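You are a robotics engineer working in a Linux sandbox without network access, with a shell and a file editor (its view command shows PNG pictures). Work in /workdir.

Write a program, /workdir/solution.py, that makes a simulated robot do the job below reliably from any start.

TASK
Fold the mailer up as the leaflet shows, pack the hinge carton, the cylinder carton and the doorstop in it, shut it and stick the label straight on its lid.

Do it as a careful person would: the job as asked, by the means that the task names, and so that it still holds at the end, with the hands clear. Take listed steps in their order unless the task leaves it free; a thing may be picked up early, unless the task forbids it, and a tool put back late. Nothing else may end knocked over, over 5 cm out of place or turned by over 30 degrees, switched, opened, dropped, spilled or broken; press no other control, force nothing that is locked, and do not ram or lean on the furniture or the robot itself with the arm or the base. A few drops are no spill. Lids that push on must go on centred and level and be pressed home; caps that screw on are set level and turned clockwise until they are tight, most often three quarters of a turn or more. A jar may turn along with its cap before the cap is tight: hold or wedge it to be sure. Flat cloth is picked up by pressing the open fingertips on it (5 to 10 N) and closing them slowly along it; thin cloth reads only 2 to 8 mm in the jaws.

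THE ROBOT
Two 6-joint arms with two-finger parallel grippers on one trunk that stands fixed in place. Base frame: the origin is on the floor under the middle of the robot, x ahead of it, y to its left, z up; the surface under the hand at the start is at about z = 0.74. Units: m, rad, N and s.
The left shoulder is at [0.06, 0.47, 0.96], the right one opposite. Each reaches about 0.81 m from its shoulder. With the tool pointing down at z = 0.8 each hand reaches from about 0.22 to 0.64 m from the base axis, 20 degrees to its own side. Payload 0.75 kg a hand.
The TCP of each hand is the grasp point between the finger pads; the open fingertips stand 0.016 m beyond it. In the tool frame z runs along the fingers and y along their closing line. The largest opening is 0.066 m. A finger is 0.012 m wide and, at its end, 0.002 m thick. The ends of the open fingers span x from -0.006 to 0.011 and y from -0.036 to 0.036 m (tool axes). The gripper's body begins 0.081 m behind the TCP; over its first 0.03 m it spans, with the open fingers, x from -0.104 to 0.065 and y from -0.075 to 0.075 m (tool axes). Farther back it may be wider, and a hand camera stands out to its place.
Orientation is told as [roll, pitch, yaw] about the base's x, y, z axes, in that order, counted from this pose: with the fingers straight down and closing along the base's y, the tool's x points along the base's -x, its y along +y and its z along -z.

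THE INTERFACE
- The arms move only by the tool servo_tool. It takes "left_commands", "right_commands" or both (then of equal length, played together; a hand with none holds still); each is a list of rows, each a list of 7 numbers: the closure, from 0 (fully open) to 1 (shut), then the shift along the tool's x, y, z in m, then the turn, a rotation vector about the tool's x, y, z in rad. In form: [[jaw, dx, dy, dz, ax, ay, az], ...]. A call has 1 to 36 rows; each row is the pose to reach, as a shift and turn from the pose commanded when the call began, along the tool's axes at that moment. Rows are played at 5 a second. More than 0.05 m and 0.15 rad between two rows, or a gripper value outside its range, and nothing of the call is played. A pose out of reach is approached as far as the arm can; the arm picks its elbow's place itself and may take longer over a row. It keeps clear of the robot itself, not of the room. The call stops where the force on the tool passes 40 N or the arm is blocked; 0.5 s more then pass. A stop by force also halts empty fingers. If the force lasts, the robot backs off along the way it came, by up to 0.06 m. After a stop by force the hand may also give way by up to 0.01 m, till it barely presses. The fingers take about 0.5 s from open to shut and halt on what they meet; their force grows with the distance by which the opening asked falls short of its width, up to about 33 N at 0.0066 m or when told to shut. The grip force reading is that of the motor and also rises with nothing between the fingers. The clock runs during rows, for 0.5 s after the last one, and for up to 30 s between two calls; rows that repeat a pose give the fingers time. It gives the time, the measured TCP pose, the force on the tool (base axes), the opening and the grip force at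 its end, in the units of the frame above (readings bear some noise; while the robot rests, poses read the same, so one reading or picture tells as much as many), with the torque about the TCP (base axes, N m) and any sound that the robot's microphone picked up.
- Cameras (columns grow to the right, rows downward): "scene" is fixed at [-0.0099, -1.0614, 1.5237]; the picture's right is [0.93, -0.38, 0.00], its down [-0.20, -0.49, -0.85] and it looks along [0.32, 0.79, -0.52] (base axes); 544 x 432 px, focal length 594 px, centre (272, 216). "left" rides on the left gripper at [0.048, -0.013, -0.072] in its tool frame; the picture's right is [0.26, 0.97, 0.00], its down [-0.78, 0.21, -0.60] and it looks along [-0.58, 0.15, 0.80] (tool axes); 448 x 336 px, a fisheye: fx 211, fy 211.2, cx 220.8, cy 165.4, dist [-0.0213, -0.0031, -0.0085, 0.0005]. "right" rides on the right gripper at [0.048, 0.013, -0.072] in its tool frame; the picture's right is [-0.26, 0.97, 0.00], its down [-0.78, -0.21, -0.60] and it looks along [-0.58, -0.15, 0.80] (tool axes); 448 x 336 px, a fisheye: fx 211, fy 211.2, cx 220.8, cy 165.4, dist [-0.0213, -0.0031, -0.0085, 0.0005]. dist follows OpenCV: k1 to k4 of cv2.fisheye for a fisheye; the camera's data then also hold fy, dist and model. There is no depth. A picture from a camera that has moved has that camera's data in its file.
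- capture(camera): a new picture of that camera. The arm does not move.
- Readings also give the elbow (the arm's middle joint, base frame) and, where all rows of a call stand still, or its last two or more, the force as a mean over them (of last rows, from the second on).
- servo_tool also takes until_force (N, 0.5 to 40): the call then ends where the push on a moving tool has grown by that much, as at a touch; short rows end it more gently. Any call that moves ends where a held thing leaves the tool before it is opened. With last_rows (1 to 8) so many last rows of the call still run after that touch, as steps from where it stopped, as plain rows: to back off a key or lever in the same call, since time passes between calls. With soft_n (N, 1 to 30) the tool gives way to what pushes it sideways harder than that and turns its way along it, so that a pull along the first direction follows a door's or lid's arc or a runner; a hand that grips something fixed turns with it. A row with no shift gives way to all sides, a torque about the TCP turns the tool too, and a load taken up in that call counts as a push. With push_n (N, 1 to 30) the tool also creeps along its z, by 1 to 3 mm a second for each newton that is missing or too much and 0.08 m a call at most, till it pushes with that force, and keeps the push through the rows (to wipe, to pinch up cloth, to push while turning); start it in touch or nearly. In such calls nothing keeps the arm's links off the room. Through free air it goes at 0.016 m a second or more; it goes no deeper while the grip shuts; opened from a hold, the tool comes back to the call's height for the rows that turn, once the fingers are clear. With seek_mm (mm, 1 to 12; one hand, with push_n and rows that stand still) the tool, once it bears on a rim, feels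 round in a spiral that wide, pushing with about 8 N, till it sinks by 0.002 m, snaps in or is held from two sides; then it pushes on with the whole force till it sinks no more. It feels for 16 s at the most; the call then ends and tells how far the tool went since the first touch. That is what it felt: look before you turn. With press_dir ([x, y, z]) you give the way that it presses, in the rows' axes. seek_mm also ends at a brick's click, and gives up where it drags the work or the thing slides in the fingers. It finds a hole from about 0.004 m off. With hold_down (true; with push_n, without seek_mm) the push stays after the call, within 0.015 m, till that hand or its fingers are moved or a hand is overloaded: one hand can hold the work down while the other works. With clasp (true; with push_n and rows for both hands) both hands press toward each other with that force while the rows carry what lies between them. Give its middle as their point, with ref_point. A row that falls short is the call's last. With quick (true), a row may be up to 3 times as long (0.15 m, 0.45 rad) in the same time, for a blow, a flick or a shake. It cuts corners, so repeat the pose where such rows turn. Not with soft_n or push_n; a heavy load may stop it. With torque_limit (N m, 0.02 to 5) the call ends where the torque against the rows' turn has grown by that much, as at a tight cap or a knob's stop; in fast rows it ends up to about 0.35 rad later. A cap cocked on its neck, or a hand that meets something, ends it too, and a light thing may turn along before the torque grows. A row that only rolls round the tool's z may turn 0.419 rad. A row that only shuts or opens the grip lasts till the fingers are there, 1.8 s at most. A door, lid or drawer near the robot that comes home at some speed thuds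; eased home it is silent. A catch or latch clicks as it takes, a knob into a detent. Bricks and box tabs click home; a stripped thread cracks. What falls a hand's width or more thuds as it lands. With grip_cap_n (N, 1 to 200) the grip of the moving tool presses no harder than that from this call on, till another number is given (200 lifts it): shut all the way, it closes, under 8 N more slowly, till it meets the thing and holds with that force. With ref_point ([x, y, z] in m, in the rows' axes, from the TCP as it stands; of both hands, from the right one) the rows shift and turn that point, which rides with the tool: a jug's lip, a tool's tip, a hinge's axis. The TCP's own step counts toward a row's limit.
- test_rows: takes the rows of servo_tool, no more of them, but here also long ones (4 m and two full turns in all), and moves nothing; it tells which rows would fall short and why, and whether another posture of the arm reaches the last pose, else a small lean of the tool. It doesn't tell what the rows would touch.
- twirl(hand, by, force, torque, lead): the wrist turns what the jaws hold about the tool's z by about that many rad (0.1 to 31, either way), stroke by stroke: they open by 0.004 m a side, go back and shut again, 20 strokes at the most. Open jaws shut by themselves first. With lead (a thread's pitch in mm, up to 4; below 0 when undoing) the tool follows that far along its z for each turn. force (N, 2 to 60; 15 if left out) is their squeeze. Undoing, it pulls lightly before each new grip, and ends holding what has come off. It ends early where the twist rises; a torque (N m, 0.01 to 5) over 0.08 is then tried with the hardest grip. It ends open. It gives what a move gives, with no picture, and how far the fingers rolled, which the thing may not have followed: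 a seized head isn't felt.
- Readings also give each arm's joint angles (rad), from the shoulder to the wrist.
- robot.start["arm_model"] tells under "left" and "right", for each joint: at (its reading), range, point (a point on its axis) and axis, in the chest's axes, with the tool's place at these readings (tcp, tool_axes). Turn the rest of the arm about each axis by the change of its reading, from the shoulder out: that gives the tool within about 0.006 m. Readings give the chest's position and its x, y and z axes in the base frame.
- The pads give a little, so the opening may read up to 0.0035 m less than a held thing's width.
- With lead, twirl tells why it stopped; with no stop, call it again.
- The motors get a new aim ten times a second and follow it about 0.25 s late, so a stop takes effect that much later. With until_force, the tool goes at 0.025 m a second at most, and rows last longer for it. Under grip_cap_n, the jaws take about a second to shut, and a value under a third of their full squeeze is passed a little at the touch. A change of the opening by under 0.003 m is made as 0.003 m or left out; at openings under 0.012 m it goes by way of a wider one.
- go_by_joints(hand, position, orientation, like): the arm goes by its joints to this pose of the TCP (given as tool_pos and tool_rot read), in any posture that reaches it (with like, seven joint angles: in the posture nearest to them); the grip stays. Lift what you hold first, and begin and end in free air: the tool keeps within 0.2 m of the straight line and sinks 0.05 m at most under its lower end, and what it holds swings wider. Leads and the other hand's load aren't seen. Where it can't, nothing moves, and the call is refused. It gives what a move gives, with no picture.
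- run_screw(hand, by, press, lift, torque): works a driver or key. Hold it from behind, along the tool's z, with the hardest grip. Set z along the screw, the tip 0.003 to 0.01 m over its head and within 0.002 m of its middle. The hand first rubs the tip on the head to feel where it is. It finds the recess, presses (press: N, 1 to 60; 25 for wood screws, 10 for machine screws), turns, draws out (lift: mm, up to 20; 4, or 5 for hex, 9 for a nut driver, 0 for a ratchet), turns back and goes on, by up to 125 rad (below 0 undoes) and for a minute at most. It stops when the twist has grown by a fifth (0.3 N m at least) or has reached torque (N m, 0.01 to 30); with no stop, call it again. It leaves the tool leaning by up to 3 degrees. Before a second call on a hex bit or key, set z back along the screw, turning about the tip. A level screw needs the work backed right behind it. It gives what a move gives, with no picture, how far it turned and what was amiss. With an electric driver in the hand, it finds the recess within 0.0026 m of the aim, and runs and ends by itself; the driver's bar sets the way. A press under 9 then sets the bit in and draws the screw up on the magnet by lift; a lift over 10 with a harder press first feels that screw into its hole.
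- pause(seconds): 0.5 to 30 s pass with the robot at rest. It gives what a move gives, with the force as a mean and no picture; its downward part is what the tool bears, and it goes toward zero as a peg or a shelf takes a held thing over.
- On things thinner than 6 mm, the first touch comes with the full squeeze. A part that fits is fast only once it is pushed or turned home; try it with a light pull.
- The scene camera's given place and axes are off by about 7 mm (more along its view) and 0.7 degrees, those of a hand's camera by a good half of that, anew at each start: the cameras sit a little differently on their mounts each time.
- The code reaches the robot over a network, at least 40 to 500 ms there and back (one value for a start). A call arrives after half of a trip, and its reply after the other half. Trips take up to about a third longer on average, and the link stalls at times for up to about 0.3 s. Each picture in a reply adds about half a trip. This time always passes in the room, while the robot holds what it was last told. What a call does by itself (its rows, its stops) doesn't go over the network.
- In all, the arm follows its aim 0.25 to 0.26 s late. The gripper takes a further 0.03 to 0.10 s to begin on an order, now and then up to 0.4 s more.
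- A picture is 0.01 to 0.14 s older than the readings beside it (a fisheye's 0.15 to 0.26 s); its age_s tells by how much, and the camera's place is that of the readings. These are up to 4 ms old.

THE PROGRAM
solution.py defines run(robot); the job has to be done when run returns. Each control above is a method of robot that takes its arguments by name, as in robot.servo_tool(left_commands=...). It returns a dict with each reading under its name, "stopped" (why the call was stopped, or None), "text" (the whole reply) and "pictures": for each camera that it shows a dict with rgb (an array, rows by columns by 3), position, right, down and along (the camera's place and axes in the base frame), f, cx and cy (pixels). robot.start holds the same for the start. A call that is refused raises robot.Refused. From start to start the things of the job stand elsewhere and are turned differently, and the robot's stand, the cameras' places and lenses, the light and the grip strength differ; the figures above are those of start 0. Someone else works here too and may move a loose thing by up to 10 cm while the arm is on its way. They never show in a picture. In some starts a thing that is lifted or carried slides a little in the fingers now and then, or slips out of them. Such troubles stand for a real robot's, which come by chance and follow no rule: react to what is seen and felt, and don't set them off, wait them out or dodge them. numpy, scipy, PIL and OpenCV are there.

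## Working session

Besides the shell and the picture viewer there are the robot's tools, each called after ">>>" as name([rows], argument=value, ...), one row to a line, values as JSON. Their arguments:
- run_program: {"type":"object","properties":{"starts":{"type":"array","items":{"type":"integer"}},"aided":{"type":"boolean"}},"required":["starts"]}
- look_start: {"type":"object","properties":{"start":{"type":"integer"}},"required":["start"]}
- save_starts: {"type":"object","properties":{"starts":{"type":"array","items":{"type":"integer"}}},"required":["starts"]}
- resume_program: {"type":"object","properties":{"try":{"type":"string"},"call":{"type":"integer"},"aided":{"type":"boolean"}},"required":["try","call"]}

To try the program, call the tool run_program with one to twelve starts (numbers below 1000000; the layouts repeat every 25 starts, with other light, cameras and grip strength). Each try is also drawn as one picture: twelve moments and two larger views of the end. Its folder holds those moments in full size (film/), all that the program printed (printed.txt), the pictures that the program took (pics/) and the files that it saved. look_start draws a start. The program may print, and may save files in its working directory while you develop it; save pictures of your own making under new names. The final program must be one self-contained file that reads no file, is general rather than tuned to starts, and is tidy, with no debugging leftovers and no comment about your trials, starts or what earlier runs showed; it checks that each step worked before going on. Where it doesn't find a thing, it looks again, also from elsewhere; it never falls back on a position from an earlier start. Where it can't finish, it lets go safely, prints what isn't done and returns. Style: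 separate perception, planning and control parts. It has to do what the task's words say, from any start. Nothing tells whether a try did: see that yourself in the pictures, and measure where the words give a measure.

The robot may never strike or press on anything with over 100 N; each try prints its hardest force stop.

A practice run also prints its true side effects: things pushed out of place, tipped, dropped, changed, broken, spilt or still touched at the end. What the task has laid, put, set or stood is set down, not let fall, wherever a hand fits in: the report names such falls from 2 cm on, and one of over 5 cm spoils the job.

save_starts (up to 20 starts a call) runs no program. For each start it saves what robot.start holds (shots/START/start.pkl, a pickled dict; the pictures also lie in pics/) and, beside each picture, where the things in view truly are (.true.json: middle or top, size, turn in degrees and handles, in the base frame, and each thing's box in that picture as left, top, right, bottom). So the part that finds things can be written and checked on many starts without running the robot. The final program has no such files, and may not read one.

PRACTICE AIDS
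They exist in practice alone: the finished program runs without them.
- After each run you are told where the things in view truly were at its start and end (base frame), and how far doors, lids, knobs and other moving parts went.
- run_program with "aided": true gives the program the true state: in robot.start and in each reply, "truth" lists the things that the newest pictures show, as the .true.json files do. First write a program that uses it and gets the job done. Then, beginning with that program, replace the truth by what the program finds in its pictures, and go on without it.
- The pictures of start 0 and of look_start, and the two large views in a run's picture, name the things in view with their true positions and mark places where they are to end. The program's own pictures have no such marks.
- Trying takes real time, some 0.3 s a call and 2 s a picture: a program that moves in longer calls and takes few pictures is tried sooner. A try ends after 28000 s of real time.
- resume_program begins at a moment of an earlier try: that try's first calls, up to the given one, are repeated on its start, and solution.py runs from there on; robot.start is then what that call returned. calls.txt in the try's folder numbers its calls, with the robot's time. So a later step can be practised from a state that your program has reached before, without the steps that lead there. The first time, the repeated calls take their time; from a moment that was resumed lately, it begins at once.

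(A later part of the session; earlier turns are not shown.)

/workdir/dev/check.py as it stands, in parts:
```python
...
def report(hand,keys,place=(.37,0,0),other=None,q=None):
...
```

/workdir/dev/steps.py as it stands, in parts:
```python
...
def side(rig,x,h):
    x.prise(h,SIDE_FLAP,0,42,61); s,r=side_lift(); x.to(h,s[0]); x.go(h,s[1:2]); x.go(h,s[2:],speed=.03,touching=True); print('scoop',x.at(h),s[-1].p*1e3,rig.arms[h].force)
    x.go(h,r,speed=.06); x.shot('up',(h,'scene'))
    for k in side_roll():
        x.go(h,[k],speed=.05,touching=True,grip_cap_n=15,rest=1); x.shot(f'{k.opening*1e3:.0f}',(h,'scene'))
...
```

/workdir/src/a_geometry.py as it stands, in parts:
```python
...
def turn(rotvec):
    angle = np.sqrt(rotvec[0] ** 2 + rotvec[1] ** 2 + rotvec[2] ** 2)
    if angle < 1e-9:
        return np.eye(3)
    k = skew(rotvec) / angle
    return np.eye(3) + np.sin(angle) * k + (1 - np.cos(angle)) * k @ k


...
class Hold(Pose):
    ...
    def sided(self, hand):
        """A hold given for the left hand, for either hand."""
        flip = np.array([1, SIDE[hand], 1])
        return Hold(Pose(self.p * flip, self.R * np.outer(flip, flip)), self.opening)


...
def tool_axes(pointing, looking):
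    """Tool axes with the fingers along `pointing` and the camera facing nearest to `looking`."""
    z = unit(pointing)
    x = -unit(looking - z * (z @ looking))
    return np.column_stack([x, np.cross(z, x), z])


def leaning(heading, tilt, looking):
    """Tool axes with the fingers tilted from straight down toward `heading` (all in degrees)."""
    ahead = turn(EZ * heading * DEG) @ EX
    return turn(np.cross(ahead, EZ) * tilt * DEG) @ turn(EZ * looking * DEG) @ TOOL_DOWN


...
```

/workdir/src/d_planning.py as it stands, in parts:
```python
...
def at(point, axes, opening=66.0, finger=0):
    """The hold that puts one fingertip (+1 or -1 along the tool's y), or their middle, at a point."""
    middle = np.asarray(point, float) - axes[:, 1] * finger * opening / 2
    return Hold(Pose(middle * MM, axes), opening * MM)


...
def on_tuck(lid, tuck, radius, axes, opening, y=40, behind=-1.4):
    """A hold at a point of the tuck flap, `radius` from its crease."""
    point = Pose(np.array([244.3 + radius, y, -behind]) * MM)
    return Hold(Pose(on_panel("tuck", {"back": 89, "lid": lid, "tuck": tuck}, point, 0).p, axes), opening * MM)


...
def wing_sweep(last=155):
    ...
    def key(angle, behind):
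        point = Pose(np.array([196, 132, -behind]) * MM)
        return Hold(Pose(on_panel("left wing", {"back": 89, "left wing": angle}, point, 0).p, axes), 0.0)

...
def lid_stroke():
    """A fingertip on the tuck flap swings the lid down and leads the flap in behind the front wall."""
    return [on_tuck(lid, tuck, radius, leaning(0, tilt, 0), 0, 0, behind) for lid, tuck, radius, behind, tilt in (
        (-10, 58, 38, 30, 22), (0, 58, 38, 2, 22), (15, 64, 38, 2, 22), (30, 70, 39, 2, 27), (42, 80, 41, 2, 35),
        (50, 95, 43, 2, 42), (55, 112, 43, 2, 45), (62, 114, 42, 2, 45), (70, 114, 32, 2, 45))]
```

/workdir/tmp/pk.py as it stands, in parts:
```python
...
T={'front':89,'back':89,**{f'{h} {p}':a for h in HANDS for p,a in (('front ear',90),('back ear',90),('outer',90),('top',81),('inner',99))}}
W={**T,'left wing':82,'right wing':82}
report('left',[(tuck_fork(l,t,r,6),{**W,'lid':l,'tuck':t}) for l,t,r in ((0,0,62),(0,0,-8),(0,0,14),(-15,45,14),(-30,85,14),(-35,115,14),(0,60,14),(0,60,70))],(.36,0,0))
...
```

```bash
cd /workdir; cat src/c_control.py; cat dev/harness.py dev/sel.py dev/check.py dev/layouts.py
```

```text
# ======================================================================================
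# Control
# ======================================================================================

OPEN, SHUT = 0.0, 1.0


def closure(opening):
    return float(np.clip(1 - opening / MAX_OPENING, 0, 1))


def resample(start, waypoints, speed, spin):
    """Holds a row apart along waypoints, at `speed` m/s and `spin` rad/s at most."""
    holds = [start] + list(waypoints)
    seconds = [max(*np.divide(a.gap(b), (speed, spin)), abs(a.opening - b.opening) / speed) + 1e-6
               for a, b in zip(holds[:-1], holds[1:])]
    clock = np.r_[0, np.cumsum(seconds)]
    rows = []
    for t in np.linspace(0, clock[-1], int(np.ceil(clock[-1] * 5)) + 1)[1:]:
        k = min(np.searchsorted(clock, t) - 1, len(seconds) - 1)
        rows.append(holds[k].toward(holds[k + 1], (t - clock[k]) / seconds[k]))
    return rows


class Arm:
    """One arm's readings and commands. Its joints trail their commands by sag and friction,
    so each command leads the aim by the `lag` expected for the way the joint is moving."""

    FRICTION = np.array([2.5, 6.0, 6.7, 1.5, 3.5, 3.0]) * 1e-3

    def __init__(self, hand, kinematics):
        self.hand, self.kinematics = hand, kinematics
        self.q = self.aim = kinematics.home
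        self.trim = np.zeros(6)
        self.lag = self.band(self.q)[0] * 0.7
        self.command = kinematics.forward(self.aim + self.lag)
        self.jaw, self.opening, self.force, self.touching = OPEN, MAX_OPENING, np.zeros(3), False

    def read(self, reply):
        self.q = np.array(reply[f"{self.hand}_joint angles"])[Kinematics.JOINTS]
        self.opening = reply[f"{self.hand}_opening"]
        self.force = np.array(reply[f"{self.hand}_force"])

    def band(self, q):
        """The middle and the half width of the lag of each joint."""
        pose, points, _ = self.kinematics.chain(q)
        lever = np.linalg.norm((0.55 * pose.p + 0.45 * points[4] - points[1])[:2])
        shoulder = np.eye(6)[1] * lever
        return -0.046 * shoulder, self.FRICTION + 0.025 * shoulder

    def start_from_reading(self):
        """Outside contact, take the arm to be where it reads."""
        if not self.touching:
            self.aim, self.lag = self.q, self.aim + self.lag - self.q

    def stopped(self):
        self.aim, self.lag = self.q, self.band(self.q)[0]
        self.command = self.kinematics.forward(self.q + self.lag)

    def arrived(self):
        """Learn from where a free move ended."""
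        self.trim = self.trim + 0.25 * (self.aim - self.q).clip(-0.01, 0.01)

    def lead(self, aim):
        """Advance the aim by one row; return the pose to command for it."""
        middle, half = self.band(aim)
        step = aim - self.aim
        settled = 1 - np.exp(-np.abs(step) / 0.004)
        self.lag = self.lag + (middle + self.trim + np.sign(step) * half - self.lag) * settled
        self.aim = aim
        return self.kinematics.forward(aim + self.lag)


class Rig:
    """The robot, moved in terms of where its fingertips truly are."""

    ROWS = 36

    def __init__(self, robot):
        self.robot = robot
        chest = np.array(robot.start["chest position"]).round(3)
        self.arms = {hand: Arm(hand, Kinematics(robot.start["arm_model"][hand], chest)) for hand in HANDS}
        self.estimator = Estimator({hand: arm.kinematics for hand, arm in self.arms.items()})
        self.heard = ""
        self._read(robot.start)

    def _read(self, reply):
        for arm in self.arms.values():
            arm.read(reply)
        self.heard += " ".join(line for line in reply["text"].splitlines() if "sound" in line or "heard" in line)

    def tip(self, hand):
        return Hold(self.estimator.tip(hand, self.arms[hand].q), self.arms[hand].opening)

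    def aim(self, hand):
        return Hold(self.estimator.tip(hand, self.arms[hand].aim), (1 - self.arms[hand].jaw) * MAX_OPENING)

    def pressing(self, hand, hold, newtons):
        """The hold to aim at so that fingertips which touch at `hold` press down with a force."""
        lever = np.linalg.norm((hold.p - self.arms[hand].kinematics.points[1])[:2])
        return hold.shifted(-EZ * newtons * lever ** 2 / 0.32 * MM)

    def felt(self, hand, height):
        """Take note that the fingertips rest on something at a known height."""
        hold = self.tip(hand)
        lowest = hold(np.vstack(gripper_parts(hold.opening)))[:, 2].min()
        self.estimator.raise_arm(hand, np.clip(height - lowest, -4 * MM, 4 * MM))

    def view(self, name, data):
        view = View(name, data, {hand: arm.q for hand, arm in self.arms.items()},
                    {hand: arm.opening for hand, arm in self.arms.items()})
        self.estimator.place(view)
        return view

    def look(self, name):
        return self.view(name, self.robot.capture(camera=name)["pictures"][name])

    def wait(self, seconds=0.5):
        self._read(self.robot.pause(seconds=seconds))

    def joint_path(self, hand, poses, q=None):
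        """Joint readings along a path, or None if the arm cannot follow it smoothly."""
        q, path = self.arms[hand].aim if q is None else q, []
        for pose in poses:
            q = self.estimator.joints_for(hand, pose, q)
            if q is None or q[2] < 0.25:
                return None
            path.append(q)
        return path

    def play(self, tracks, rest=0, carrying=False, **options):
        """Play one hold a row for each hand in `tracks`, then `rest` still rows.
        Return why the robot stopped early, or None."""
        count = max(len(track) for track in tracks.values()) + rest
        plans = {}
        for hand, track in tracks.items():
            path = self.joint_path(hand, track)
            if path is None:
                raise Setback(f"the {hand} arm cannot reach {np.round(track[-1].p, 3)}")
            plan = [(q, closure(hold.opening)) for q, hold in zip(path, track)]
            plans[hand] = plan + plan[-1:] * (count - len(plan))
        steps = []
        for k in range(count):
            goals = {hand: self.arms[hand].lead(plan[k][0]) for hand, plan in plans.items()}
            last = steps[-1] if steps else {hand: (self.arms[hand].command,) for hand in plans}
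            gaps = np.array([last[hand][0].gap(goals[hand]) for hand in plans])
            pieces = int((gaps / (0.048, 0.145)).max()) + 1
            steps += [{hand: (last[hand][0].toward(goals[hand], (i + 1) / pieces), plans[hand][k][1])
                       for hand in plans} for i in range(pieces)]
        while steps:
            stop = self._send(steps[:self.ROWS], options)
            if stop and (carrying or "left the tool" not in stop):
                return stop
            row = re.search(r"row (\d+)", stop or "")
            steps = steps[int(row.group(1)) if row else self.ROWS:]
        for hand, plan in plans.items():
            self.arms[hand].aim = plan[-1][0]
            if not self.arms[hand].touching and len(plan) > 3:
                self.arms[hand].arrived()
        return None

    def _send(self, steps, options, resume=True):
        commands = {}
        for hand in steps[0]:
            arm = self.arms[hand]
            moves = [(arm.command.inverse() @ step[hand][0], step[hand][1]) for step in steps]
            commands[f"{hand}_commands"] = [[float(jaw), *move.p.tolist(), *rotvec(move.R).tolist()]
                                            for move, jaw in moves]
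            arm.command, arm.jaw = steps[-1][hand]
        reply = self.robot.servo_tool(**commands, **options)
        self._read(reply)
        lost = "out of reach" in reply["text"]
        if reply["stopped"] or lost:
            for hand in steps[0]:
                self.arms[hand].stopped()
        if reply["stopped"] and resume:
            for arm in self.arms.values():
                if arm.hand not in steps[0]:        # a stop slackens the idle hand too
                    wanted, arm.command = arm.command, arm.kinematics.forward(arm.q + arm.band(arm.q)[0])
                    self._send([{arm.hand: (arm.command.toward(wanted, share), arm.jaw)}
                                for share in (0.5, 1)], {}, False)
        return reply["stopped"] or ("out of reach" if lost else None)

    def move(self, paths, speed=0.14, touching=False, rest=0, spin=0.55, **options):
        """Move hands through waypoints. `touching` tells that they end up pressing on something."""
        tracks = {}
        for hand, waypoints in paths.items():
            self.arms[hand].start_from_reading()
            self.arms[hand].touching = touching
            tracks[hand] = resample(self.aim(hand), waypoints, speed, spin)
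        return self.play(tracks, rest, **options)

    def swing(self, goals):
        """Take hands to far holds joint by joint, so that each wrist turns the way it can."""
        tracks = {}
        for hand, goal in goals.items():
            arm = self.arms[hand]
            arm.touching = False
            arm.start_from_reading()
            end = self.estimator.joints_for(hand, goal)
            if end is None:
                raise Setback(f"the {hand} arm cannot reach {np.round(goal.p, 3)}")
            start = self.aim(hand)
            count = int(max(np.abs(end - arm.aim).max() / 0.135, *np.divide(start.gap(goal), (0.04, 0.135)))) + 1
            tracks[hand] = [Hold(self.estimator.tip(hand, arm.aim + (end - arm.aim) * share),
                                 start.opening + (goal.opening - start.opening) * share)
                            for share in np.linspace(0, 1, count + 1)[1:]]
        return self.play(tracks)

    def follow(self, routes, openings, **options):
        """Take free hands along routes given as joint readings."""
        tracks = {}
        for hand, route in routes.items():
            arm = self.arms[hand]
            arm.touching = False
            arm.start_from_reading()
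            tracks[hand] = []
            for a, b in zip(route[:-1], route[1:]):
                gap = self.estimator.tip(hand, a).gap(self.estimator.tip(hand, b))
                count = int(max(np.abs(b - a).max() / 0.135, *np.divide(gap, (0.036, 0.135)))) + 1
                tracks[hand] += [Hold(self.estimator.tip(hand, q), openings[hand])
                                 for q in np.linspace(a, b, count + 1)[1:]] 
                tracks[hand] += tracks[hand][-1:]
        return self.play(tracks, **options)

    def settle(self, hand, goal, within=1.2 * MM):
        """Bring a free hand exactly to a pose."""
        for _ in range(3):
            if self.tip(hand).gap(goal)[0] < within:
                break
            self.move({hand: [goal]}, 0.05, rest=1)

    def grip(self, hand, jaw, **options):
        """Open or shut a hand where it is."""
        self._send([{hand: (self.arms[hand].command, jaw)}] * 3, options)
        return self.arms[hand].opening


import sys, os, glob, pickle, time, types
import numpy as np, cv2
def build():
    return ''.join(open(f).read() for f in sorted(glob.glob('/workdir/src/[a-z]_*.py')))
sol=types.ModuleType('sol'); sys.modules['sol']=sol
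for f in sorted(glob.glob('/workdir/src/[a-z]_*.py')): exec(compile(open(f).read(),f,'exec'),sol.__dict__)
from sol import *
np.set_printoptions(precision=1,suppress=True,linewidth=170)
def draw(view,mailer=None,S=1.5):
    im=cv2.resize(view.rgb.astype(np.uint8)[:,:,::-1],None,fx=S,fy=S,interpolation=cv2.INTER_CUBIC)
    if mailer is not None:
        E=Edges(mailer,view)
        if len(E.index):
          off,w=E.search(view,np.full(len(E.index),2.5)); ok=(w>.2)&(abs(off)<1.6)
          for p,o,k in zip((E.pixels+.5)*S-.5,E.outline,ok): cv2.circle(im,(int(round(p[0])),int(round(p[1]))),1,((0,255,0) if o else (255,255,0)) if k else ((0,0,255) if o else (255,0,255)),-1)
    return im if view.name=='scene' else im[::-1,::-1].copy()
def grid(ims,n):
    h=max(i.shape[0] for i in ims); w=max(i.shape[1] for i in ims)
    ims=[np.pad(i,((0,h-i.shape[0]),(0,w-i.shape[1]),(0,0))) for i in ims]; ims+=[ims[0]*0]*(-len(ims)%n)
    return np.vstack([np.hstack(ims[r:r+n]) for r in range(0,len(ims),n)])
def short(n): return n.replace('mailer ','').replace(' wall','').replace('lid wing','wing').replace(' flap','')
class Logged:
    def __init__(s,robot,n=0): s._r=robot; s.n=n; s.start=robot.start; s.Refused=robot.Refused; s.truth={}; s.fresh={}; s.time=0; s._note(robot.start)
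    def _note(s,r):
        s.time=r.get('time_s',s.time)
        t=r.get('truth')
        if t and r.get('pictures'):
            for x in (t['things'] if isinstance(t,dict) else t): s.truth[short(x['name'])]=x; s.fresh[short(x['name'])]=x
    def __getattr__(s,k):
        if k.startswith('_'): raise AttributeError(k)
        f=getattr(s._r,k)
        def g(**kw):
            try: r=f(**kw)
            finally: s.n+=1
            s._note(r)
            for l in r['text'].splitlines():
                if not any(w in l for w in('_tool_','_force','_mean force','_torque','_opening','joint angles','_elbow','chest ','time_s','allow a turn','stops so far')) and l!='taken': print(f'  [{s.n}]',l[:260])
            return r
        return g
    def angles(s):
        f,s.fresh=s.fresh,{}
        m=f.get('mailer')
        for w,sg in(('back',1),('front',-1)):
            e=f.get('left '+w+' ear') or f.get('right '+w+' ear')
            if m and e and w not in f and abs(e['now'])<8:
                d=turn(-EZ*(m['yaw']+90)*DEG)@(np.array(e['centre'])-m['centre']); a=np.arctan2(d[2],sg*d[0]-.0615)/DEG
                if abs(a)>4: f[w+'~']={'now':a}
        return (f"mailer {m['centre']} {m['yaw']+90} t{m['tilt']} " if m else '')+' '.join(f"{k.replace('right ','R').replace('left ','L')}={v['now']:.0f}" for k,v in f.items() if 'now' in v and abs(v['now'])>.6)
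def save(obj,rig,name):
    r=rig.robot; rig.robot=None; pickle.dump((obj,r.n),open(f'ck_{name}.pkl','wb')); rig.robot=r; print(f'CHECKPOINT {name} call {r.n} t={r.time}')
def restore(robot,run,name):
    obj,n=pickle.load(open(glob.glob(f'/workdir/runs/{run}*/ck_{name}.pkl')[0],'rb'))
    rig=obj if isinstance(obj,Rig) else obj.rig
    for a in rig.arms.values(): a.__dict__.setdefault('trim',np.zeros(6))
    rig.robot=Logged(robot,n); return obj
SHOTS=[]
def shot(rig,label,names=('left','right','scene'),overlay=False):
    vs=[]
    for n in names:
        v=rig.look(n); vs.append(v); im=draw(v,rig.estimator.mailer if overlay else None,1 if n!='scene' else .8235)[:336]
        cv2.putText(im,label,(5,20),0,.6,(0,255,255),2); SHOTS.append(im)
    print(label,'|',rig.robot.angles(),'|',*[f'{h[0]}:{rig.estimator.mailer.base.inverse()(rig.tip(h).p)*1e3} Fz{rig.arms[h].force[2]:.0f} o{rig.arms[h].opening*1e3:.1f}' for h in HANDS])
    pickle.dump((vs,rig.estimator,dict(rig.robot.truth)),open(f'shot_{len(SHOTS):03d}.pkl','wb'))
    cv2.imwrite('shots.png',grid(SHOTS[-24:],4))
    return vs
class X:
    """experiment helper: holds are for the left hand in the mailer frame"""
    def __init__(s,rig): s.rig=rig; s.est=rig.estimator
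    @property
    def B(s): return s.est.mailer.base
    def W(s,h,k): return k.sided(h).moved(s.B)
    def at(s,h,f=0): t=s.rig.tip(h); return s.B.inverse()(t((0,f*SIDE[h]*t.opening/2,0)))*1e3
    def go(s,h,keys,**kw):
        r=s.rig.move({h:[s.W(h,k) for k in keys]},**kw)
        if r: raise SystemExit('STOP '+r)
    def to(s,h,k,z=0,world=False,loaded=False):
        g=k if world else s.W(h,k); A=s.rig.arms; o=OTHER[h]; t=time.process_time()
        ob=Obstacles([s.est.mailer.cloud(),arm_cloud(s.est,o,A[o].q,A[o].opening),box_cloud(on_table(.493,-.383,6*DEG)(block((-65,60),(-62,62),(0,76))))],loaded)
        q=s.est.joints_for(h,g)
        if q is None: raise SystemExit('NOIK')
        for m in (.022,.012,.005):
            r=find_route(s.est,h,A[h].q,q,A[h].opening if loaded else g.opening,ob,m)
            if r: break
        if m<.02 or time.process_time()-t>1: print('route',m,r and len(r),round(time.process_time()-t,1))
        r=s.rig.follow({h:r},{h:g.opening})
        if r: raise SystemExit('STOP '+r)
    def prise(s,h,F,fwd=0,top=45,J=66):
        near,touch,rock=F.prise(fwd,top,J); s.to(h,near[0]); s.go(h,near[1:]); s.go(h,touch,speed=.02,touching=True)
        s.push(h,[rock[0].opened(J*MM)],11,speed=.05); s.rig.grip(h,closure(J*MM-.01),grip_cap_n=3)
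        s.push(h,[k.opened(J*MM-.01) for k in rock[1:]],11,spin=.5); s.ang('prise top')
        s.go(h,[rock[-1].opened(.066).backed(.03),rock[-1].opened(.066).shifted(EZ*.08)],grip_cap_n=200); s.ang('prised')
    def push(s,h,keys,n,**kw):
        r=s.rig.move({h:[s.rig.pressing(h,s.W(h,k),n) for k in keys]},touching=True,**kw)
        if r: raise SystemExit('STOP '+r)
    def shot(s,label,names=('left','right','scene'),**kw): return shot(s.rig,label,names,**kw)
    def ang(s,label=''):
        s.rig.robot.capture(camera='scene'); print(label,s.rig.robot.angles())
    def see(s,h,exp={},spread=8,slide=.003,flat=False):
        s.est.expect(exp,spread); s.est.loosen(slide,min(slide*8,.06)); v=s.rig.look(h); sh=(s.est.observe_flat if flat else s.est.observe)(v); m=s.est.mailer
        print(f'see {h} {sh:.2f} {m.place*[1e3,1e3,57.3]}',' '.join(f'{k}={m.degrees(k):.1f}~{s.est.doubt(k):.1f}' for k in HINGES if abs(m.degrees(k))>.6 or k in exp),'| TRUE',s.rig.robot.angles())
        im=draw(v,m,1); SHOTS.append(im); cv2.imwrite('shots.png',grid(SHOTS[-24:],4)); pickle.dump(([v],s.est,dict(s.rig.robot.truth)),open(f'shot_{len(SHOTS):03d}.pkl','wb'))
"""sel.py run i j k ... : small mosaic of chosen shots (negative = from the end)"""
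import sys,glob; sys.path.insert(0,'/workdir/dev')
from harness import *
fs=sorted(glob.glob(f'/workdir/runs/{sys.argv[1]}*/shot_*.pkl')); ims=[]
for i in sys.argv[2:]:
    vs,est,_=pickle.load(open(fs[int(i.rstrip('o'))],'rb'))
    for v in vs:
        im=draw(v,est.mailer if i.endswith('o') else None,1 if v.name!='scene' else 2)
        if v.name=='scene':
            c=(v.project(est.mailer.base((0.02,0,0.06)))*2).astype(int); y,x=np.clip(c[1]-168,0,864-336),np.clip(c[0]-224,0,1088-448); im=im[y:y+336,x:x+448].copy()
        cv2.putText(im,i,(5,20),0,.6,(0,255,255),2); ims.append(im)
cv2.imwrite('/workdir/tmp/a.png',grid(ims,min(4,len(ims)))); print(len(fs))
"""dev: clearance of planned holds (mailer frame) from panels, table, stand, other hand; reach; drawing"""
import sys; sys.path.insert(0,'/workdir/dev')
from harness import *
from layouts import Fake
from scipy.spatial import ConvexHull
FLAT=Mailer((0,0,0),{k:0 for k in HINGES}); DOWN=Pose((0,0,-TABLE_Z))
def panel_points(p):
    g=np.mgrid[-.13:.31:.002,-.24:.24:.002].reshape(2,-1).T
    g=g[p.outside_by(g)<=0]
    c=p.corners[:,:2]; e=np.vstack([np.linspace(a,b,int(np.linalg.norm(b-a)/.001)+2) for a,b in zip(c,np.roll(c,-1,0))])
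    g=np.vstack([g,e]); return np.vstack([np.c_[g,np.zeros(len(g))],np.c_[g,np.full(len(g),CARD)]])
PTS={n:panel_points(p) for n,p in PANELS.items()}
PN=['f+','b+','f-','b-','body','neck','d405','eye']
def hulls(op): return [ConvexHull(p).equations for p in gripper_parts(op)]
def clear(hold,m,limit=.008):
    out=[]; H=hulls(hold.opening); parts=gripper_parts(hold.opening)
    for n in PANELS:
        q=(hold.inverse()@DOWN@m.frame[n])(PTS[n]); best=[]
        for k,E in enumerate(H):
            lo,hi=parts[k].min(0)-limit,parts[k].max(0)+limit
            w=q[((q>lo)&(q<hi)).all(1)]
            if len(w):
                d=(w@E[:,:3].T+E[:,3]).max(1).min()
                if d<limit: best.append((d,PN[k]))
        out+=[f"{n.replace('left ','L').replace('right ','R')}:{k}{d*1e3:+.0f}" for d,k in sorted(best)[:2]]
    return out
def surface(hold):
    P=[]
    for p in gripper_parts(hold.opening):
        s=np.linspace(0,1,9)[:,None,None,None]; P.append((p[:,None]*s+p[None]*(1-s)).reshape(-1,3))
    return hold(np.vstack(P))
def between(a,b):
    q=a.inverse()(surface(b)); r=b.inverse()(surface(a))
    return min(min((w@E[:,:3].T+E[:,3]).max(1).min() for E in hulls(h.opening)) for w,h in((q,a),(r,b)))
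RIG=Rig(Fake(21))
def report(hand,keys,place=(.37,0,0),other=None,q=None):
    B=on_table(place[0],place[1],place[2]*DEG); q=RIG.estimator.joints_for(hand,B@keys[0][0]) if q is None else q
    if q is None: print('NOIK at first'); q=RIG.arms[hand].q
    prev=RIG.estimator.tip(hand,q)
    for hold,ang in keys:
        m=FLAT.folded(ang); g=B@hold; q0=q
        for s in np.linspace(0,1,12)[1:]:
            q1=RIG.estimator.joints_for(hand,Pose.toward(prev,g,s),q)
            if q1 is not None: q=q1
        prev=g
        S=surface(hold); W=B(S); low=W[W[:,2]<.86]
        body=hold(np.vstack(gripper_parts(hold.opening)[4:]))[:,2].min()
        print(f"{str(hold.p*1e3):22s} o{hold.opening*1e3:2.0f} z{S[:,2].min()*1e3:3.0f}/{body*1e3:3.0f} st{(low[:,0].min()-.175)*1e3 if len(low) else 999:4.0f}",
              'NOIK' if q1 is None else f"q3 {q[2]:.2f} q4 {q[3]:.1f} q5 {q[4]:.2f} q6 {q[5]:.1f}", f"oth{between(hold,other)*1e3:.0f}" if other is not None else '',*clear(hold,m))
    return q
def render(items,views=((200,25),(270,0),(180,0),(180,89)),S=1.0,size=420,centre=(0,60,70)):
    rows=[]
    for holds,ang in items:
        m=FLAT.folded(ang); ims=[]
        for az,el in views:
            d=np.array([np.cos(az*DEG)*np.cos(el*DEG),np.sin(az*DEG)*np.cos(el*DEG),np.sin(el*DEG)]); r=unit(np.cross(EZ,d)); u=np.cross(d,r)
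            px=lambda P:np.round(np.c_[(P*1e3-centre)@r,-(P*1e3-centre)@u]*S+size/2).astype(np.int32)
            im=np.full((size,size,3),255,np.uint8); faces=[]
            for n in PANELS: c=DOWN(m.corners(n)); faces.append((c.mean(0)@d-(1 if abs(c[:,2]).max()<.004 else 0),px(c),(110,170,215)))
            for h in holds:
                for p in gripper_parts(h.opening): c=h(p); faces.append((c.mean(0)@d,cv2.convexHull(px(c))[:,0],(120,120,120)))
            for _,c,col in sorted(faces,key=lambda f:f[0]):
                o=im.copy(); cv2.fillConvexPoly(o,c,col); im=cv2.addWeighted(im,.35,o,.65,0); cv2.polylines(im,[c],True,(0,0,0),1)
            ims.append(im)
        rows+=ims
    cv2.imwrite('/workdir/tmp/a.png',grid(rows,4))
import sys,json; sys.path.insert(0,'/workdir/dev')
from harness import *
def truth(s):
    T={}
    for f in glob.glob(f'/workdir/shots/{s}/pics/*.true.json'):
        t=json.load(open(f)); t=t['things'] if isinstance(t,dict) else t
        for x in t: T[x['name']]=x
    return T
class Fake:
    def __init__(s,n): s.start=pickle.load(open(f'/workdir/shots/{n}/start.pkl','rb'))
if __name__=='__main__':
  ims=[]
  for s in range(25):
    T=truth(s); r=Fake(s); rig=Rig(r)
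    cell=.0036; c0=np.array([.05,-.62]); size=(240,345)
    im=0
    v=rig.view('scene',r.start['pictures']['scene']); v.hidden[:]=False
    im=np.dstack([top_view(v,v.rgb[...,k],c0,size,cell,.74) for k in (2,1,0)]).astype(np.uint8).copy()
    px=lambda p:np.round((np.array(p)[...,:2]-c0)[...,::-1]/cell).astype(np.int32)
    m=T['mailer']; M=Mailer([*m['centre'][:2],(m['yaw']+90)*DEG],{k:0 for k in HINGES})
    for n in PANELS: cv2.polylines(im,[px(M.corners(n))],True,(0,255,255),1)
    for n,col in (('hinge carton',(255,128,0)),('cylinder carton',(0,255,0)),('doorstop',(0,0,255)),('label',(255,255,255))):
        if n in T:
            t=T[n]; F=on_table(*t['centre'][:2],t['yaw']*DEG); a,b=np.array(t['size'][:2])/2
            cv2.polylines(im,[px(F([(a,b,0),(a,-b,0),(-a,-b,0),(-a,b,0)]))],True,col,1)
            if n=='label':
                F=on_table(*t['centre'][:2],(t['yaw']+90)*DEG); cv2.polylines(im,[px(F([(.103,.06,0),(.103,-.06,0),(-.017,-.06,0),(-.017,.06,0)]))],True,(255,0,255),1)
    cv2.line(im,px([.175,-.62]),px([.175,.62]),(0,0,255),1); cv2.circle(im,px([.36,0]),3,(0,0,255),-1)
    im=im[::-1,::-1].copy(); cv2.putText(im,str(s),(5,20),0,.6,(255,255,255),2); ims.append(im)
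  cv2.imwrite('/workdir/tmp/a.png',grid(ims,5))
```

```bash
cd /workdir; ls runs/051_start21 runs/051_start21/pics; tail -c 3500 runs/051_start21/printed.txt
```

```text
runs/051_start21:
calls.txt
ck_packed.pkl
ck_tucked.pkl
ck_wing1.pkl
ck_wing2.pkl
film
film.png
pics
printed.txt
shot_001.pkl
shot_002.pkl
shot_004.pkl
shot_005.pkl
shot_006.pkl
shot_007.pkl
shot_008.pkl
shot_010.pkl
shot_011.pkl
shot_013.pkl
shot_015.pkl
shot_017.pkl
shot_020.pkl
shots.png
solution.py

runs/051_start21/pics:
370_left.json
370_left.png
371_right.json
371_right.png
376_left.json
376_left.png
381_left.json
381_left.png
391_left.json
391_left.png
392_scene.json
392_scene.png
396_left.json
396_left.png
403_left.json
403_left.png
410_left.json
410_left.png
414_left.json
414_left.png
422_left.json
422_left.png
423_scene.json
423_scene.png
427_left.json
427_left.png
429_right.json
429_right.png
435_left.json
435_left.png
436_scene.json
436_scene.png
438_scene.json
438_scene.png
445_right.json
445_right.png
446_scene.json
446_scene.png
448_scene.json
448_scene.png
456_left.json
456_left.png
457_scene.json
457_scene.png
460_left.json
460_left.png
461_right.json
461_right.png
462_scene.json
462_scene.png
 mailer [0.359, 0.004, 0.741] -3.0 t0 Rtop=81 Router=90 Rinner=98 lid=-1 Lwing=-1 back=89 front=89 Ltop=81 | l:[ 96.  327.5 121.5] Fz-6 o41.4 r:[   1.  -200.6  157.9] Fz-1 o65.7
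down | mailer [0.359, 0.004, 0.741] -3.0 t0 Rinner=98 Router=90 front=89 Rback ear=90 Rtop=81 back=89 lid=-1 Linner=98 Lfront ear=90 | l:[  1.8 -41.5   7. ] Fz7 o41.4 r:[   1.1 -200.5  158.7] Fz0 o65.7
set | mailer [0.359, 0.004, 0.741] -3.0 t0 lid=-1 front=89 Rtop=81 Rinner=98 Router=90 back=89 Rback ear=90 Ltop=81 | l:[-16.3 -22.2  99.8] Fz-3 o65.7 r:[   1.1 -200.5  158.7] Fz-0 o65.7
{'hinge carton': (array([-1.4, 45. , 12. ]), 0.0), 'cylinder carton': (array([ -0.9, -40.1,  13. ]), 0.0), 'doorstop': (array([237. , 216.7,  10. ]), -25.0)}
spread | mailer [0.359, 0.003, 0.741] -3.0 t0 lid=-1 front=89 Rtop=81 Ltop=81 back=89 Rinner=98 Linner=98 Router=90 | l:[-18.3  -6.4  99.6] Fz-2 o65.5 r:[   1.2 -200.4  159.5] Fz0 o65.7
{'hinge carton': (array([-1.4, 46. , 12. ]), 0.0), 'cylinder carton': (array([  0.7, -51. ,  13. ]), 1.0), 'doorstop': (array([236.9, 217.7,  10. ]), -25.0)}
over | mailer [0.359, 0.003, 0.741] -3.0 t0 Rtop=81 Router=90 Rinner=98 Lwing=-1 lid=-1 Lback ear=90 back=89 front=89 | l:[238.7 214.   34.7] Fz3 o65.5 r:[   1.2 -200.4  159.5] Fz0 o65.7
grip 0.0363 [-2.   1.4 -3.6]
held | mailer [0.359, 0.003, 0.741] -3.0 t0 Rtop=81 Router=90 Rinner=98 Lwing=-1 lid=-1 back=89 Lback ear=90 front=89 | l:[238.5 214.4 123.4] Fz-5 o36.3 r:[   1.2 -200.4  159.5] Fz-0 o65.7
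down | mailer [0.359, 0.003, 0.741] -3.0 t0 front=89 back=89 Rinner=98 Router=90 Linner=98 Rtop=81 Rback ear=90 Louter=90 Lfront ear=90 Ltop=81 | l:[ 3.2 -8.  11.2] Fz7 o36.1 r:[   1.3 -200.3  160.3] Fz-0 o65.7
set | mailer [0.359, 0.003, 0.741] -3.0 t0 front=89 lid=-1 Rtop=81 Ltop=81 back=89 Rinner=98 Linner=98 Lfront ear=90 Router=90 | l:[-18.2  -3.3  98.2] Fz-3 o65.7 r:[   1.3 -200.3  160.3] Fz-0 o65.7
{'hinge carton': (array([-0.7, 51. , 12. ]), -2.0), 'cylinder carton': (array([  1.9, -55. ,  13. ]), 3.0), 'doorstop': (array([ 1.3, -5.9, 13. ]), 2.0)}
CHECKPOINT packed call 369 t=516.3
[364.5   7.7  -3. ] -1.6156236630352434
wing | mailer [0.342, -0.016, 0.741] 12.0 t0 Lwing=1 Ltop=81 Rtop=81 Louter=90 Lfront ear=90 Linner=98 Router=90 Lback ear=90 Rinner=98 tuck=-1 lid=-2 back=90 | l:[ 46.9  59.7 138.4] Fz2 o0.8 r:[ 62.7 -61.  171.8] Fz1 o5.1
rest mailer [0.345, -0.004, 0.742] 3.0 t0 tuck=-1 Lwing=1 lid=-2 Rtop=81 Ltop=81 Rback ear=90 back=89 Lback ear=90 Rinner=98
CHECKPOINT wing1 call 380 t=536.4
wing | mailer [0.347, 0.038, 0.741] -20.0 t0 Rwing=2 lid=-1 Lwing=1 Rtop=81 Rback ear=90 Rinner=98 Router=90 back=90 Ltop=81 | l:[ 61.8  61.5 169.7] Fz2 o6.1 r:[ 42.2 -57.5 135. ] Fz2 o0.0
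rest mailer [0.348, 0.038, 0.741] -20.0 t0 lid=-1 Lwing=1 Rwing=1 Ltop=81 back=90 Lback ear=90 Linner=98 Rtop=81 Louter=90
CHECKPOINT wing2 call 391 t=557.4
  [393] stopped in row 6 (left hand): the held thing left the tool; the commanded pose is now the measured one
  [395] stopped in row 5 (left hand): the held thing left the tool; the commanded pose is now the measured one
tuck | mailer [0.416, 0.012, 0.742] -5.0 t0 tuck=82 Lwing=1 Ltop=81 Rwing=1 back=88 Lback ear=90 Linner=98 Louter=90 Lfront ear=90 Rtop=81 | l:[122.2  59.6 180.5] Fz14 o9.1 r:[  81.7 -222.5  163.1] Fz1 o0.0
free | mailer [0.382, 0.019, 0.741] 11.0 t0 tuck=40 Lwing=1 Ltop=81 Rwing=1 Lfront ear=90 Linner=98 front=90 Louter=90 Rtop=81 | l:[-26.   61.3 204.8] Fz-4 o30.4 r:[  82.4 -222.3  163.7] Fz2 o0.0
CHECKPOINT tucked call 404 t=572.4
```

```bash
cd /workdir; python dev/sel.py 051 8 9 10 11 12
```

```text
13
```

View /workdir/tmp/a.png

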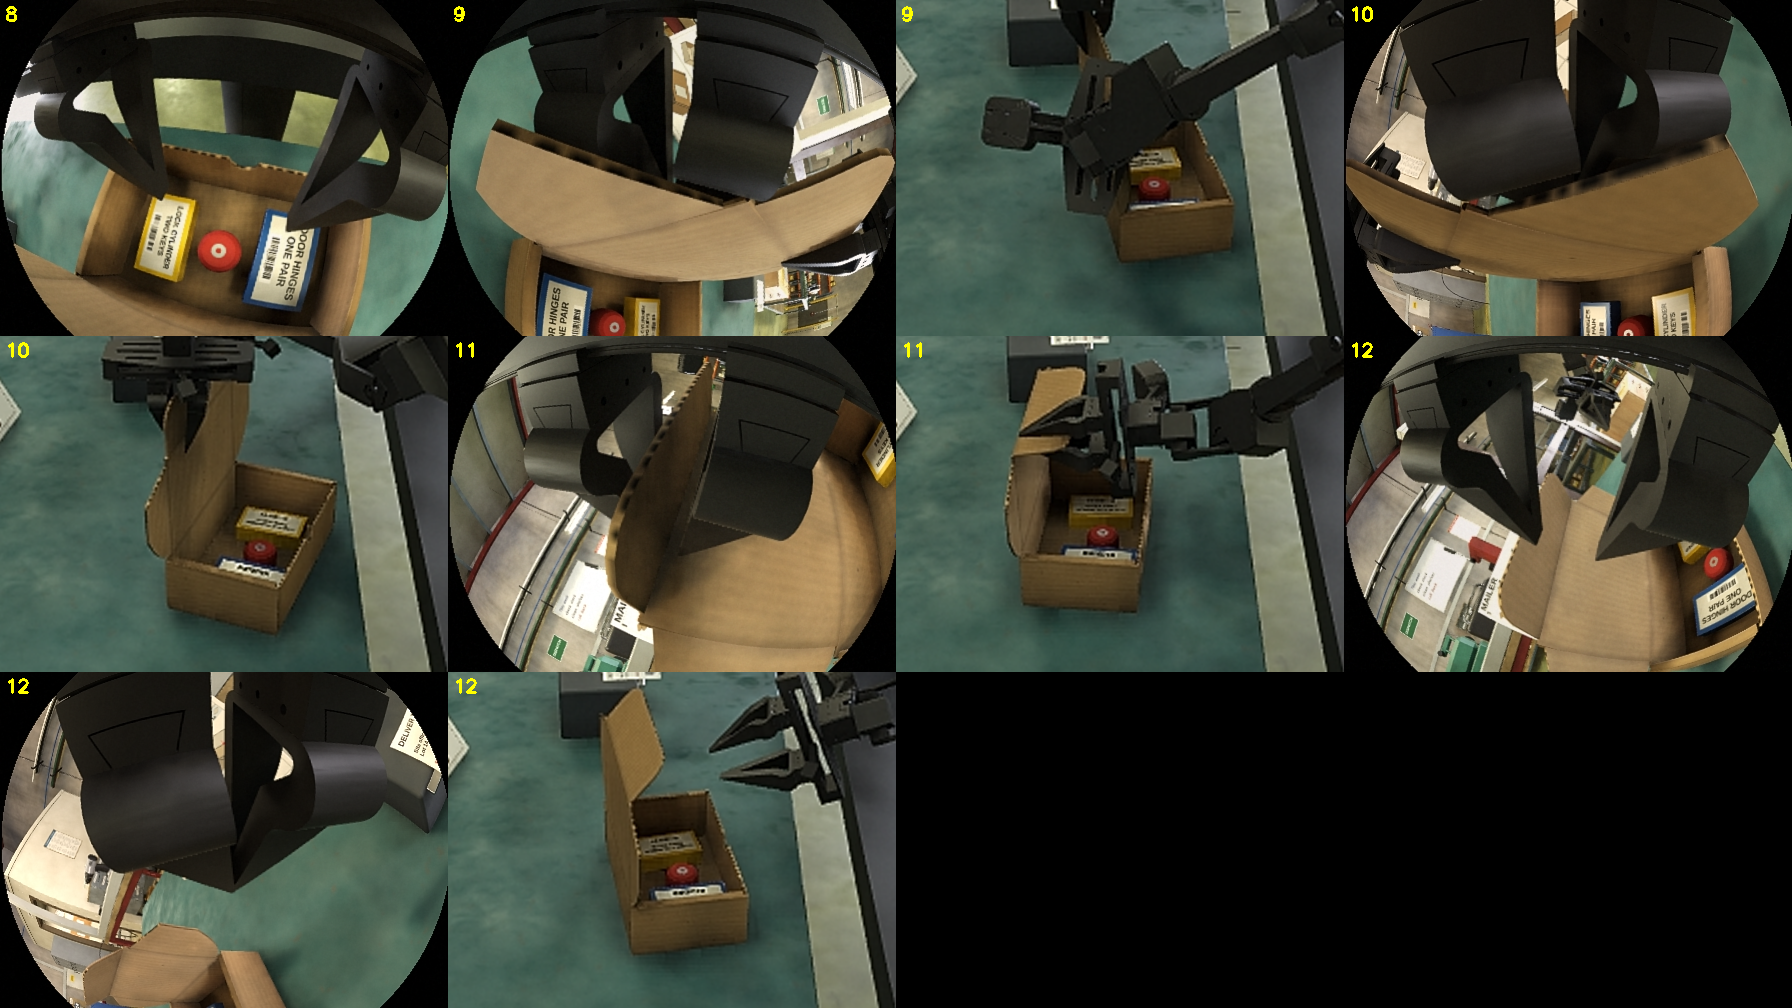

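```bash
cd /workdir
cat >> src/d_planning.py <<'EOF'


def wall_top_hold(z=66):
    """Open fingertips on the top of a double wall, leaning out of the lid's way."""
    return at((-25, 102, z), leaning(-90, 20, 90), 36)


def tuck_pinch(lid, tuck, opening, y=75):
    """The hold on the tuck flap from its side."""
    axes = turn(-EY * (lid + tuck - 1) * DEG) @ tool_axes(-EY, -EZ)
    return on_tuck(lid, tuck, 20, axes, opening, y)
EOF
cat > tmp/t1.py <<'EOF'
import sys; sys.path.insert(0,'/workdir/dev')
from check import *
T={'front':89,'back':89}
for h in HANDS: T.update({f'{h} front ear':90,f'{h} back ear':90,f'{h} outer':90,f'{h} top':81,f'{h} inner':99})
W={'left wing':82,'right wing':82}
P=(.36,0,0)
print('walltop'); report('left',[(wall_top_hold(z),{**T,**W,'lid':l,'left wing':w}) for z,l,w in((100,0,82),(66,0,82),(66,30,85),(66,50,88),(66,70,88))],P)
print('side pinch')
K=[(0,0,30,110),(0,0,30,75),(0,0,0,75),(0,40,0,75),(0,80,0,75),(0,105,0,75),(25,105,0,75),(50,108,0,75),(60,110,0,75),(70,108,0,75),(70,108,8,75),(70,108,8,110)]
report('left',[(tuck_pinch(l,t,o,y),{**T,**W,'lid':l,'tuck':t,'left wing':82 if l<30 else 88,'right wing':88}) for l,t,o,y in K],P,other=wall_top_hold().sided('right'))
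print('stroke')
A=[(0,58),(0,58),(15,64),(30,70),(42,80),(50,95),(55,112),(62,114),(70,114)]
report('left',[(k,{**T,'lid':l,'tuck':t,'left wing':88,'right wing':88}) for k,(l,t) in zip(lid_stroke(),A)],P,other=wall_top_hold().sided('right'))
EOF
python tmp/t1.py
```

```text
walltop
[-25. 102. 100.]       o36 z 98/152 st 130 q3 1.86 q4 0.4 q5 0.70 q6 2.1  Lwing:f--1 Lwing:b-+8
[-25. 102.  66.]       o36 z 64/118 st 114 q3 1.89 q4 0.4 q5 0.62 q6 2.1  Lfront ear:f++4 Louter:f++0 Louter:f-+0 Ltop:f+-0 Ltop:f--0 Linner:f++2 Linner:f-+2 Lwing:f--0 Lwing:body+1
[-25. 102.  66.]       o36 z 64/118 st 114 q3 1.89 q4 0.4 q5 0.62 q6 2.1  lid:eye+3 tuck:eye-4 Lfront ear:f++4 Louter:f++0 Louter:f-+0 Ltop:f+-0 Ltop:f--0 Linner:f++2 Linner:f-+2 Lwing:eye-1 Lwing:f-+0
[-25. 102.  66.]       o36 z 64/118 st 114 q3 1.89 q4 0.4 q5 0.62 q6 2.1  lid:f-+8 tuck:eye-5 Lfront ear:f++4 Louter:f++0 Louter:f-+0 Ltop:f+-0 Ltop:f--0 Linner:f++2 Linner:f-+2 Lwing:f-+2 Lwing:f++3
[-25. 102.  66.]       o36 z 64/118 st 114 q3 1.89 q4 0.4 q5 0.62 q6 2.1  lid:f-+6 lid:f++7 Lfront ear:f++4 Louter:f++0 Louter:f-+0 Ltop:f+-0 Ltop:f--0 Linner:f++2 Linner:f-+2 Lwing:f++3 Lwing:f-+3
side pinch
[ 65.  110.  204.2]    o30 z 94/ 94 st 226 q3 1.93 q4 1.9 q5 1.35 q6 0.6 oth182
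[ 65.   75.  204.2]    o30 z 94/ 94 st 226 q3 1.86 q4 1.9 q5 1.29 q6 0.6 oth147
[ 65.   75.  204.2]    o 0 z 94/ 94 st 226 q3 1.86 q4 1.9 q5 1.29 q6 0.6 oth147 lid:f++7 lid:f-+7 tuck:f--1 tuck:f+-1
[ 52.1  75.  199.7]    o 0 z100/100 st 278 q3 1.90 q4 2.0 q5 1.30 q6 -0.1 oth147 lid:f++6 lid:f-+6 tuck:f--1 tuck:f+-1 Lwing:f++7
[ 45.1  75.  188. ]    o 0 z106/106 st 186 q3 1.92 q4 2.0 q5 1.31 q6 -0.8 oth147 lid:f++6 lid:f-+6 tuck:f+-1 tuck:f--1 Lwing:f++2 Lwing:f-+8
[ 45.3  75.  179.3]    o 0 z 98/ 98 st 215 q3 1.92 q4 2.0 q5 1.31 q6 -1.3 oth144 lid:f++3 lid:f-+4 tuck:f--1 tuck:f+-1 Lwing:f+-2 Lwing:f-+7
[ -1.6  75.  161.3]    o 0 z 83/ 83 st 141 q3 2.08 q4 2.1 q5 1.34 q6 -1.9 oth137 lid:f++3 lid:f-+4 tuck:f--1 tuck:f+-1 Lwing:f+-2 Lwing:f-+7
[-35.5  75.  124.6]    o 0 z 60/ 60 st  85 q3 2.17 q4 2.1 q5 1.41 q6 -2.5 oth125 lid:f++3 lid:f-+4 tuck:f--1 tuck:f+-1 Lwing:f+-2 Lwing:f-+7
[-43.7  75.  106.6]    o 0 z 43/ 43 st  61 q3 2.18 q4 2.2 q5 1.44 q6 -2.8 oth118 lid:f++2 lid:f-+4 tuck:f--1 tuck:f+-1 Lwing:f+-3 Lwing:f-+6
[-50.1  75.   87.5]    o 0 z 26/ 26 st  57 q3 2.17 q4 2.2 q5 1.47 q6 -2.9 oth115 lid:f++3 lid:f-+4 tuck:f--1 tuck:f+-1 Louter:f++8 Ltop:f++7 Ltop:f-+7 Lwing:f+-2 Lwing:f-+7
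[-50.1  75.   87.5]    o 8 z 26/ 26 st  57 q3 2.17 q4 2.2 q5 1.47 q6 -2.9 oth115 lid:f++2 lid:f-+5 tuck:f-+3 tuck:f++3 Louter:f++8 Ltop:f++7 Ltop:f-+8 Lwing:f+-4
[-50.1 110.   87.5]    o 8 z 26/ 26 st  57 q3 2.24 q4 2.1 q5 1.51 q6 -3.0 oth145
stroke
[ 79.    0.  230.9]    o 0 z229/281 st 999 q3 0.51 q4 -0.3 q5 1.56 q6 1.0 oth60
[ 34.7   0.  207.7]    o 0 z206/258 st 999 q3 0.90 q4 -0.3 q5 1.38 q6 1.1 oth53 tuck:f+-1 tuck:f--1
[ -2.8   0.  191.9]    o 0 z190/242 st 999 q3 1.08 q4 -0.4 q5 1.30 q6 1.2 oth50 tuck:f--0 tuck:f+-0
[-34.4   0.  166.5]    o 0 z164/209 st 999 q3 1.27 q4 -0.5 q5 1.17 q6 1.4 oth38 tuck:f++0 tuck:f-+0
[-52.8   0.  136.7]    o 0 z134/166 st 999 q3 1.42 q4 -0.7 q5 1.08 q6 1.6 oth31 tuck:f++2 tuck:f-+2
[-55.7   0.  110.3]    o 0 z107/128 st 111 q3 1.48 q4 -0.9 q5 1.04 q6 1.8 oth27 tuck:f++1 tuck:f-+1
[-47.9   0.   94. ]    o 0 z 90/107 st  26 q3 1.50 q4 -0.9 q5 1.02 q6 1.9 oth21 tuck:f++0 tuck:f-+0
[-49.   0.  81.]       o 0 z 77/ 94 st  17 q3 1.50 q4 -1.0 q5 1.01 q6 1.9 oth21 tuck:f--0 tuck:f+-0
[-50.8   0.   75.3]    o 0 z 72/ 88 st  15 q3 1.50 q4 -1.0 q5 1.00 q6 1.9 oth21 lid:f++8 lid:f-+8 tuck:f+-1 tuck:f--1
```

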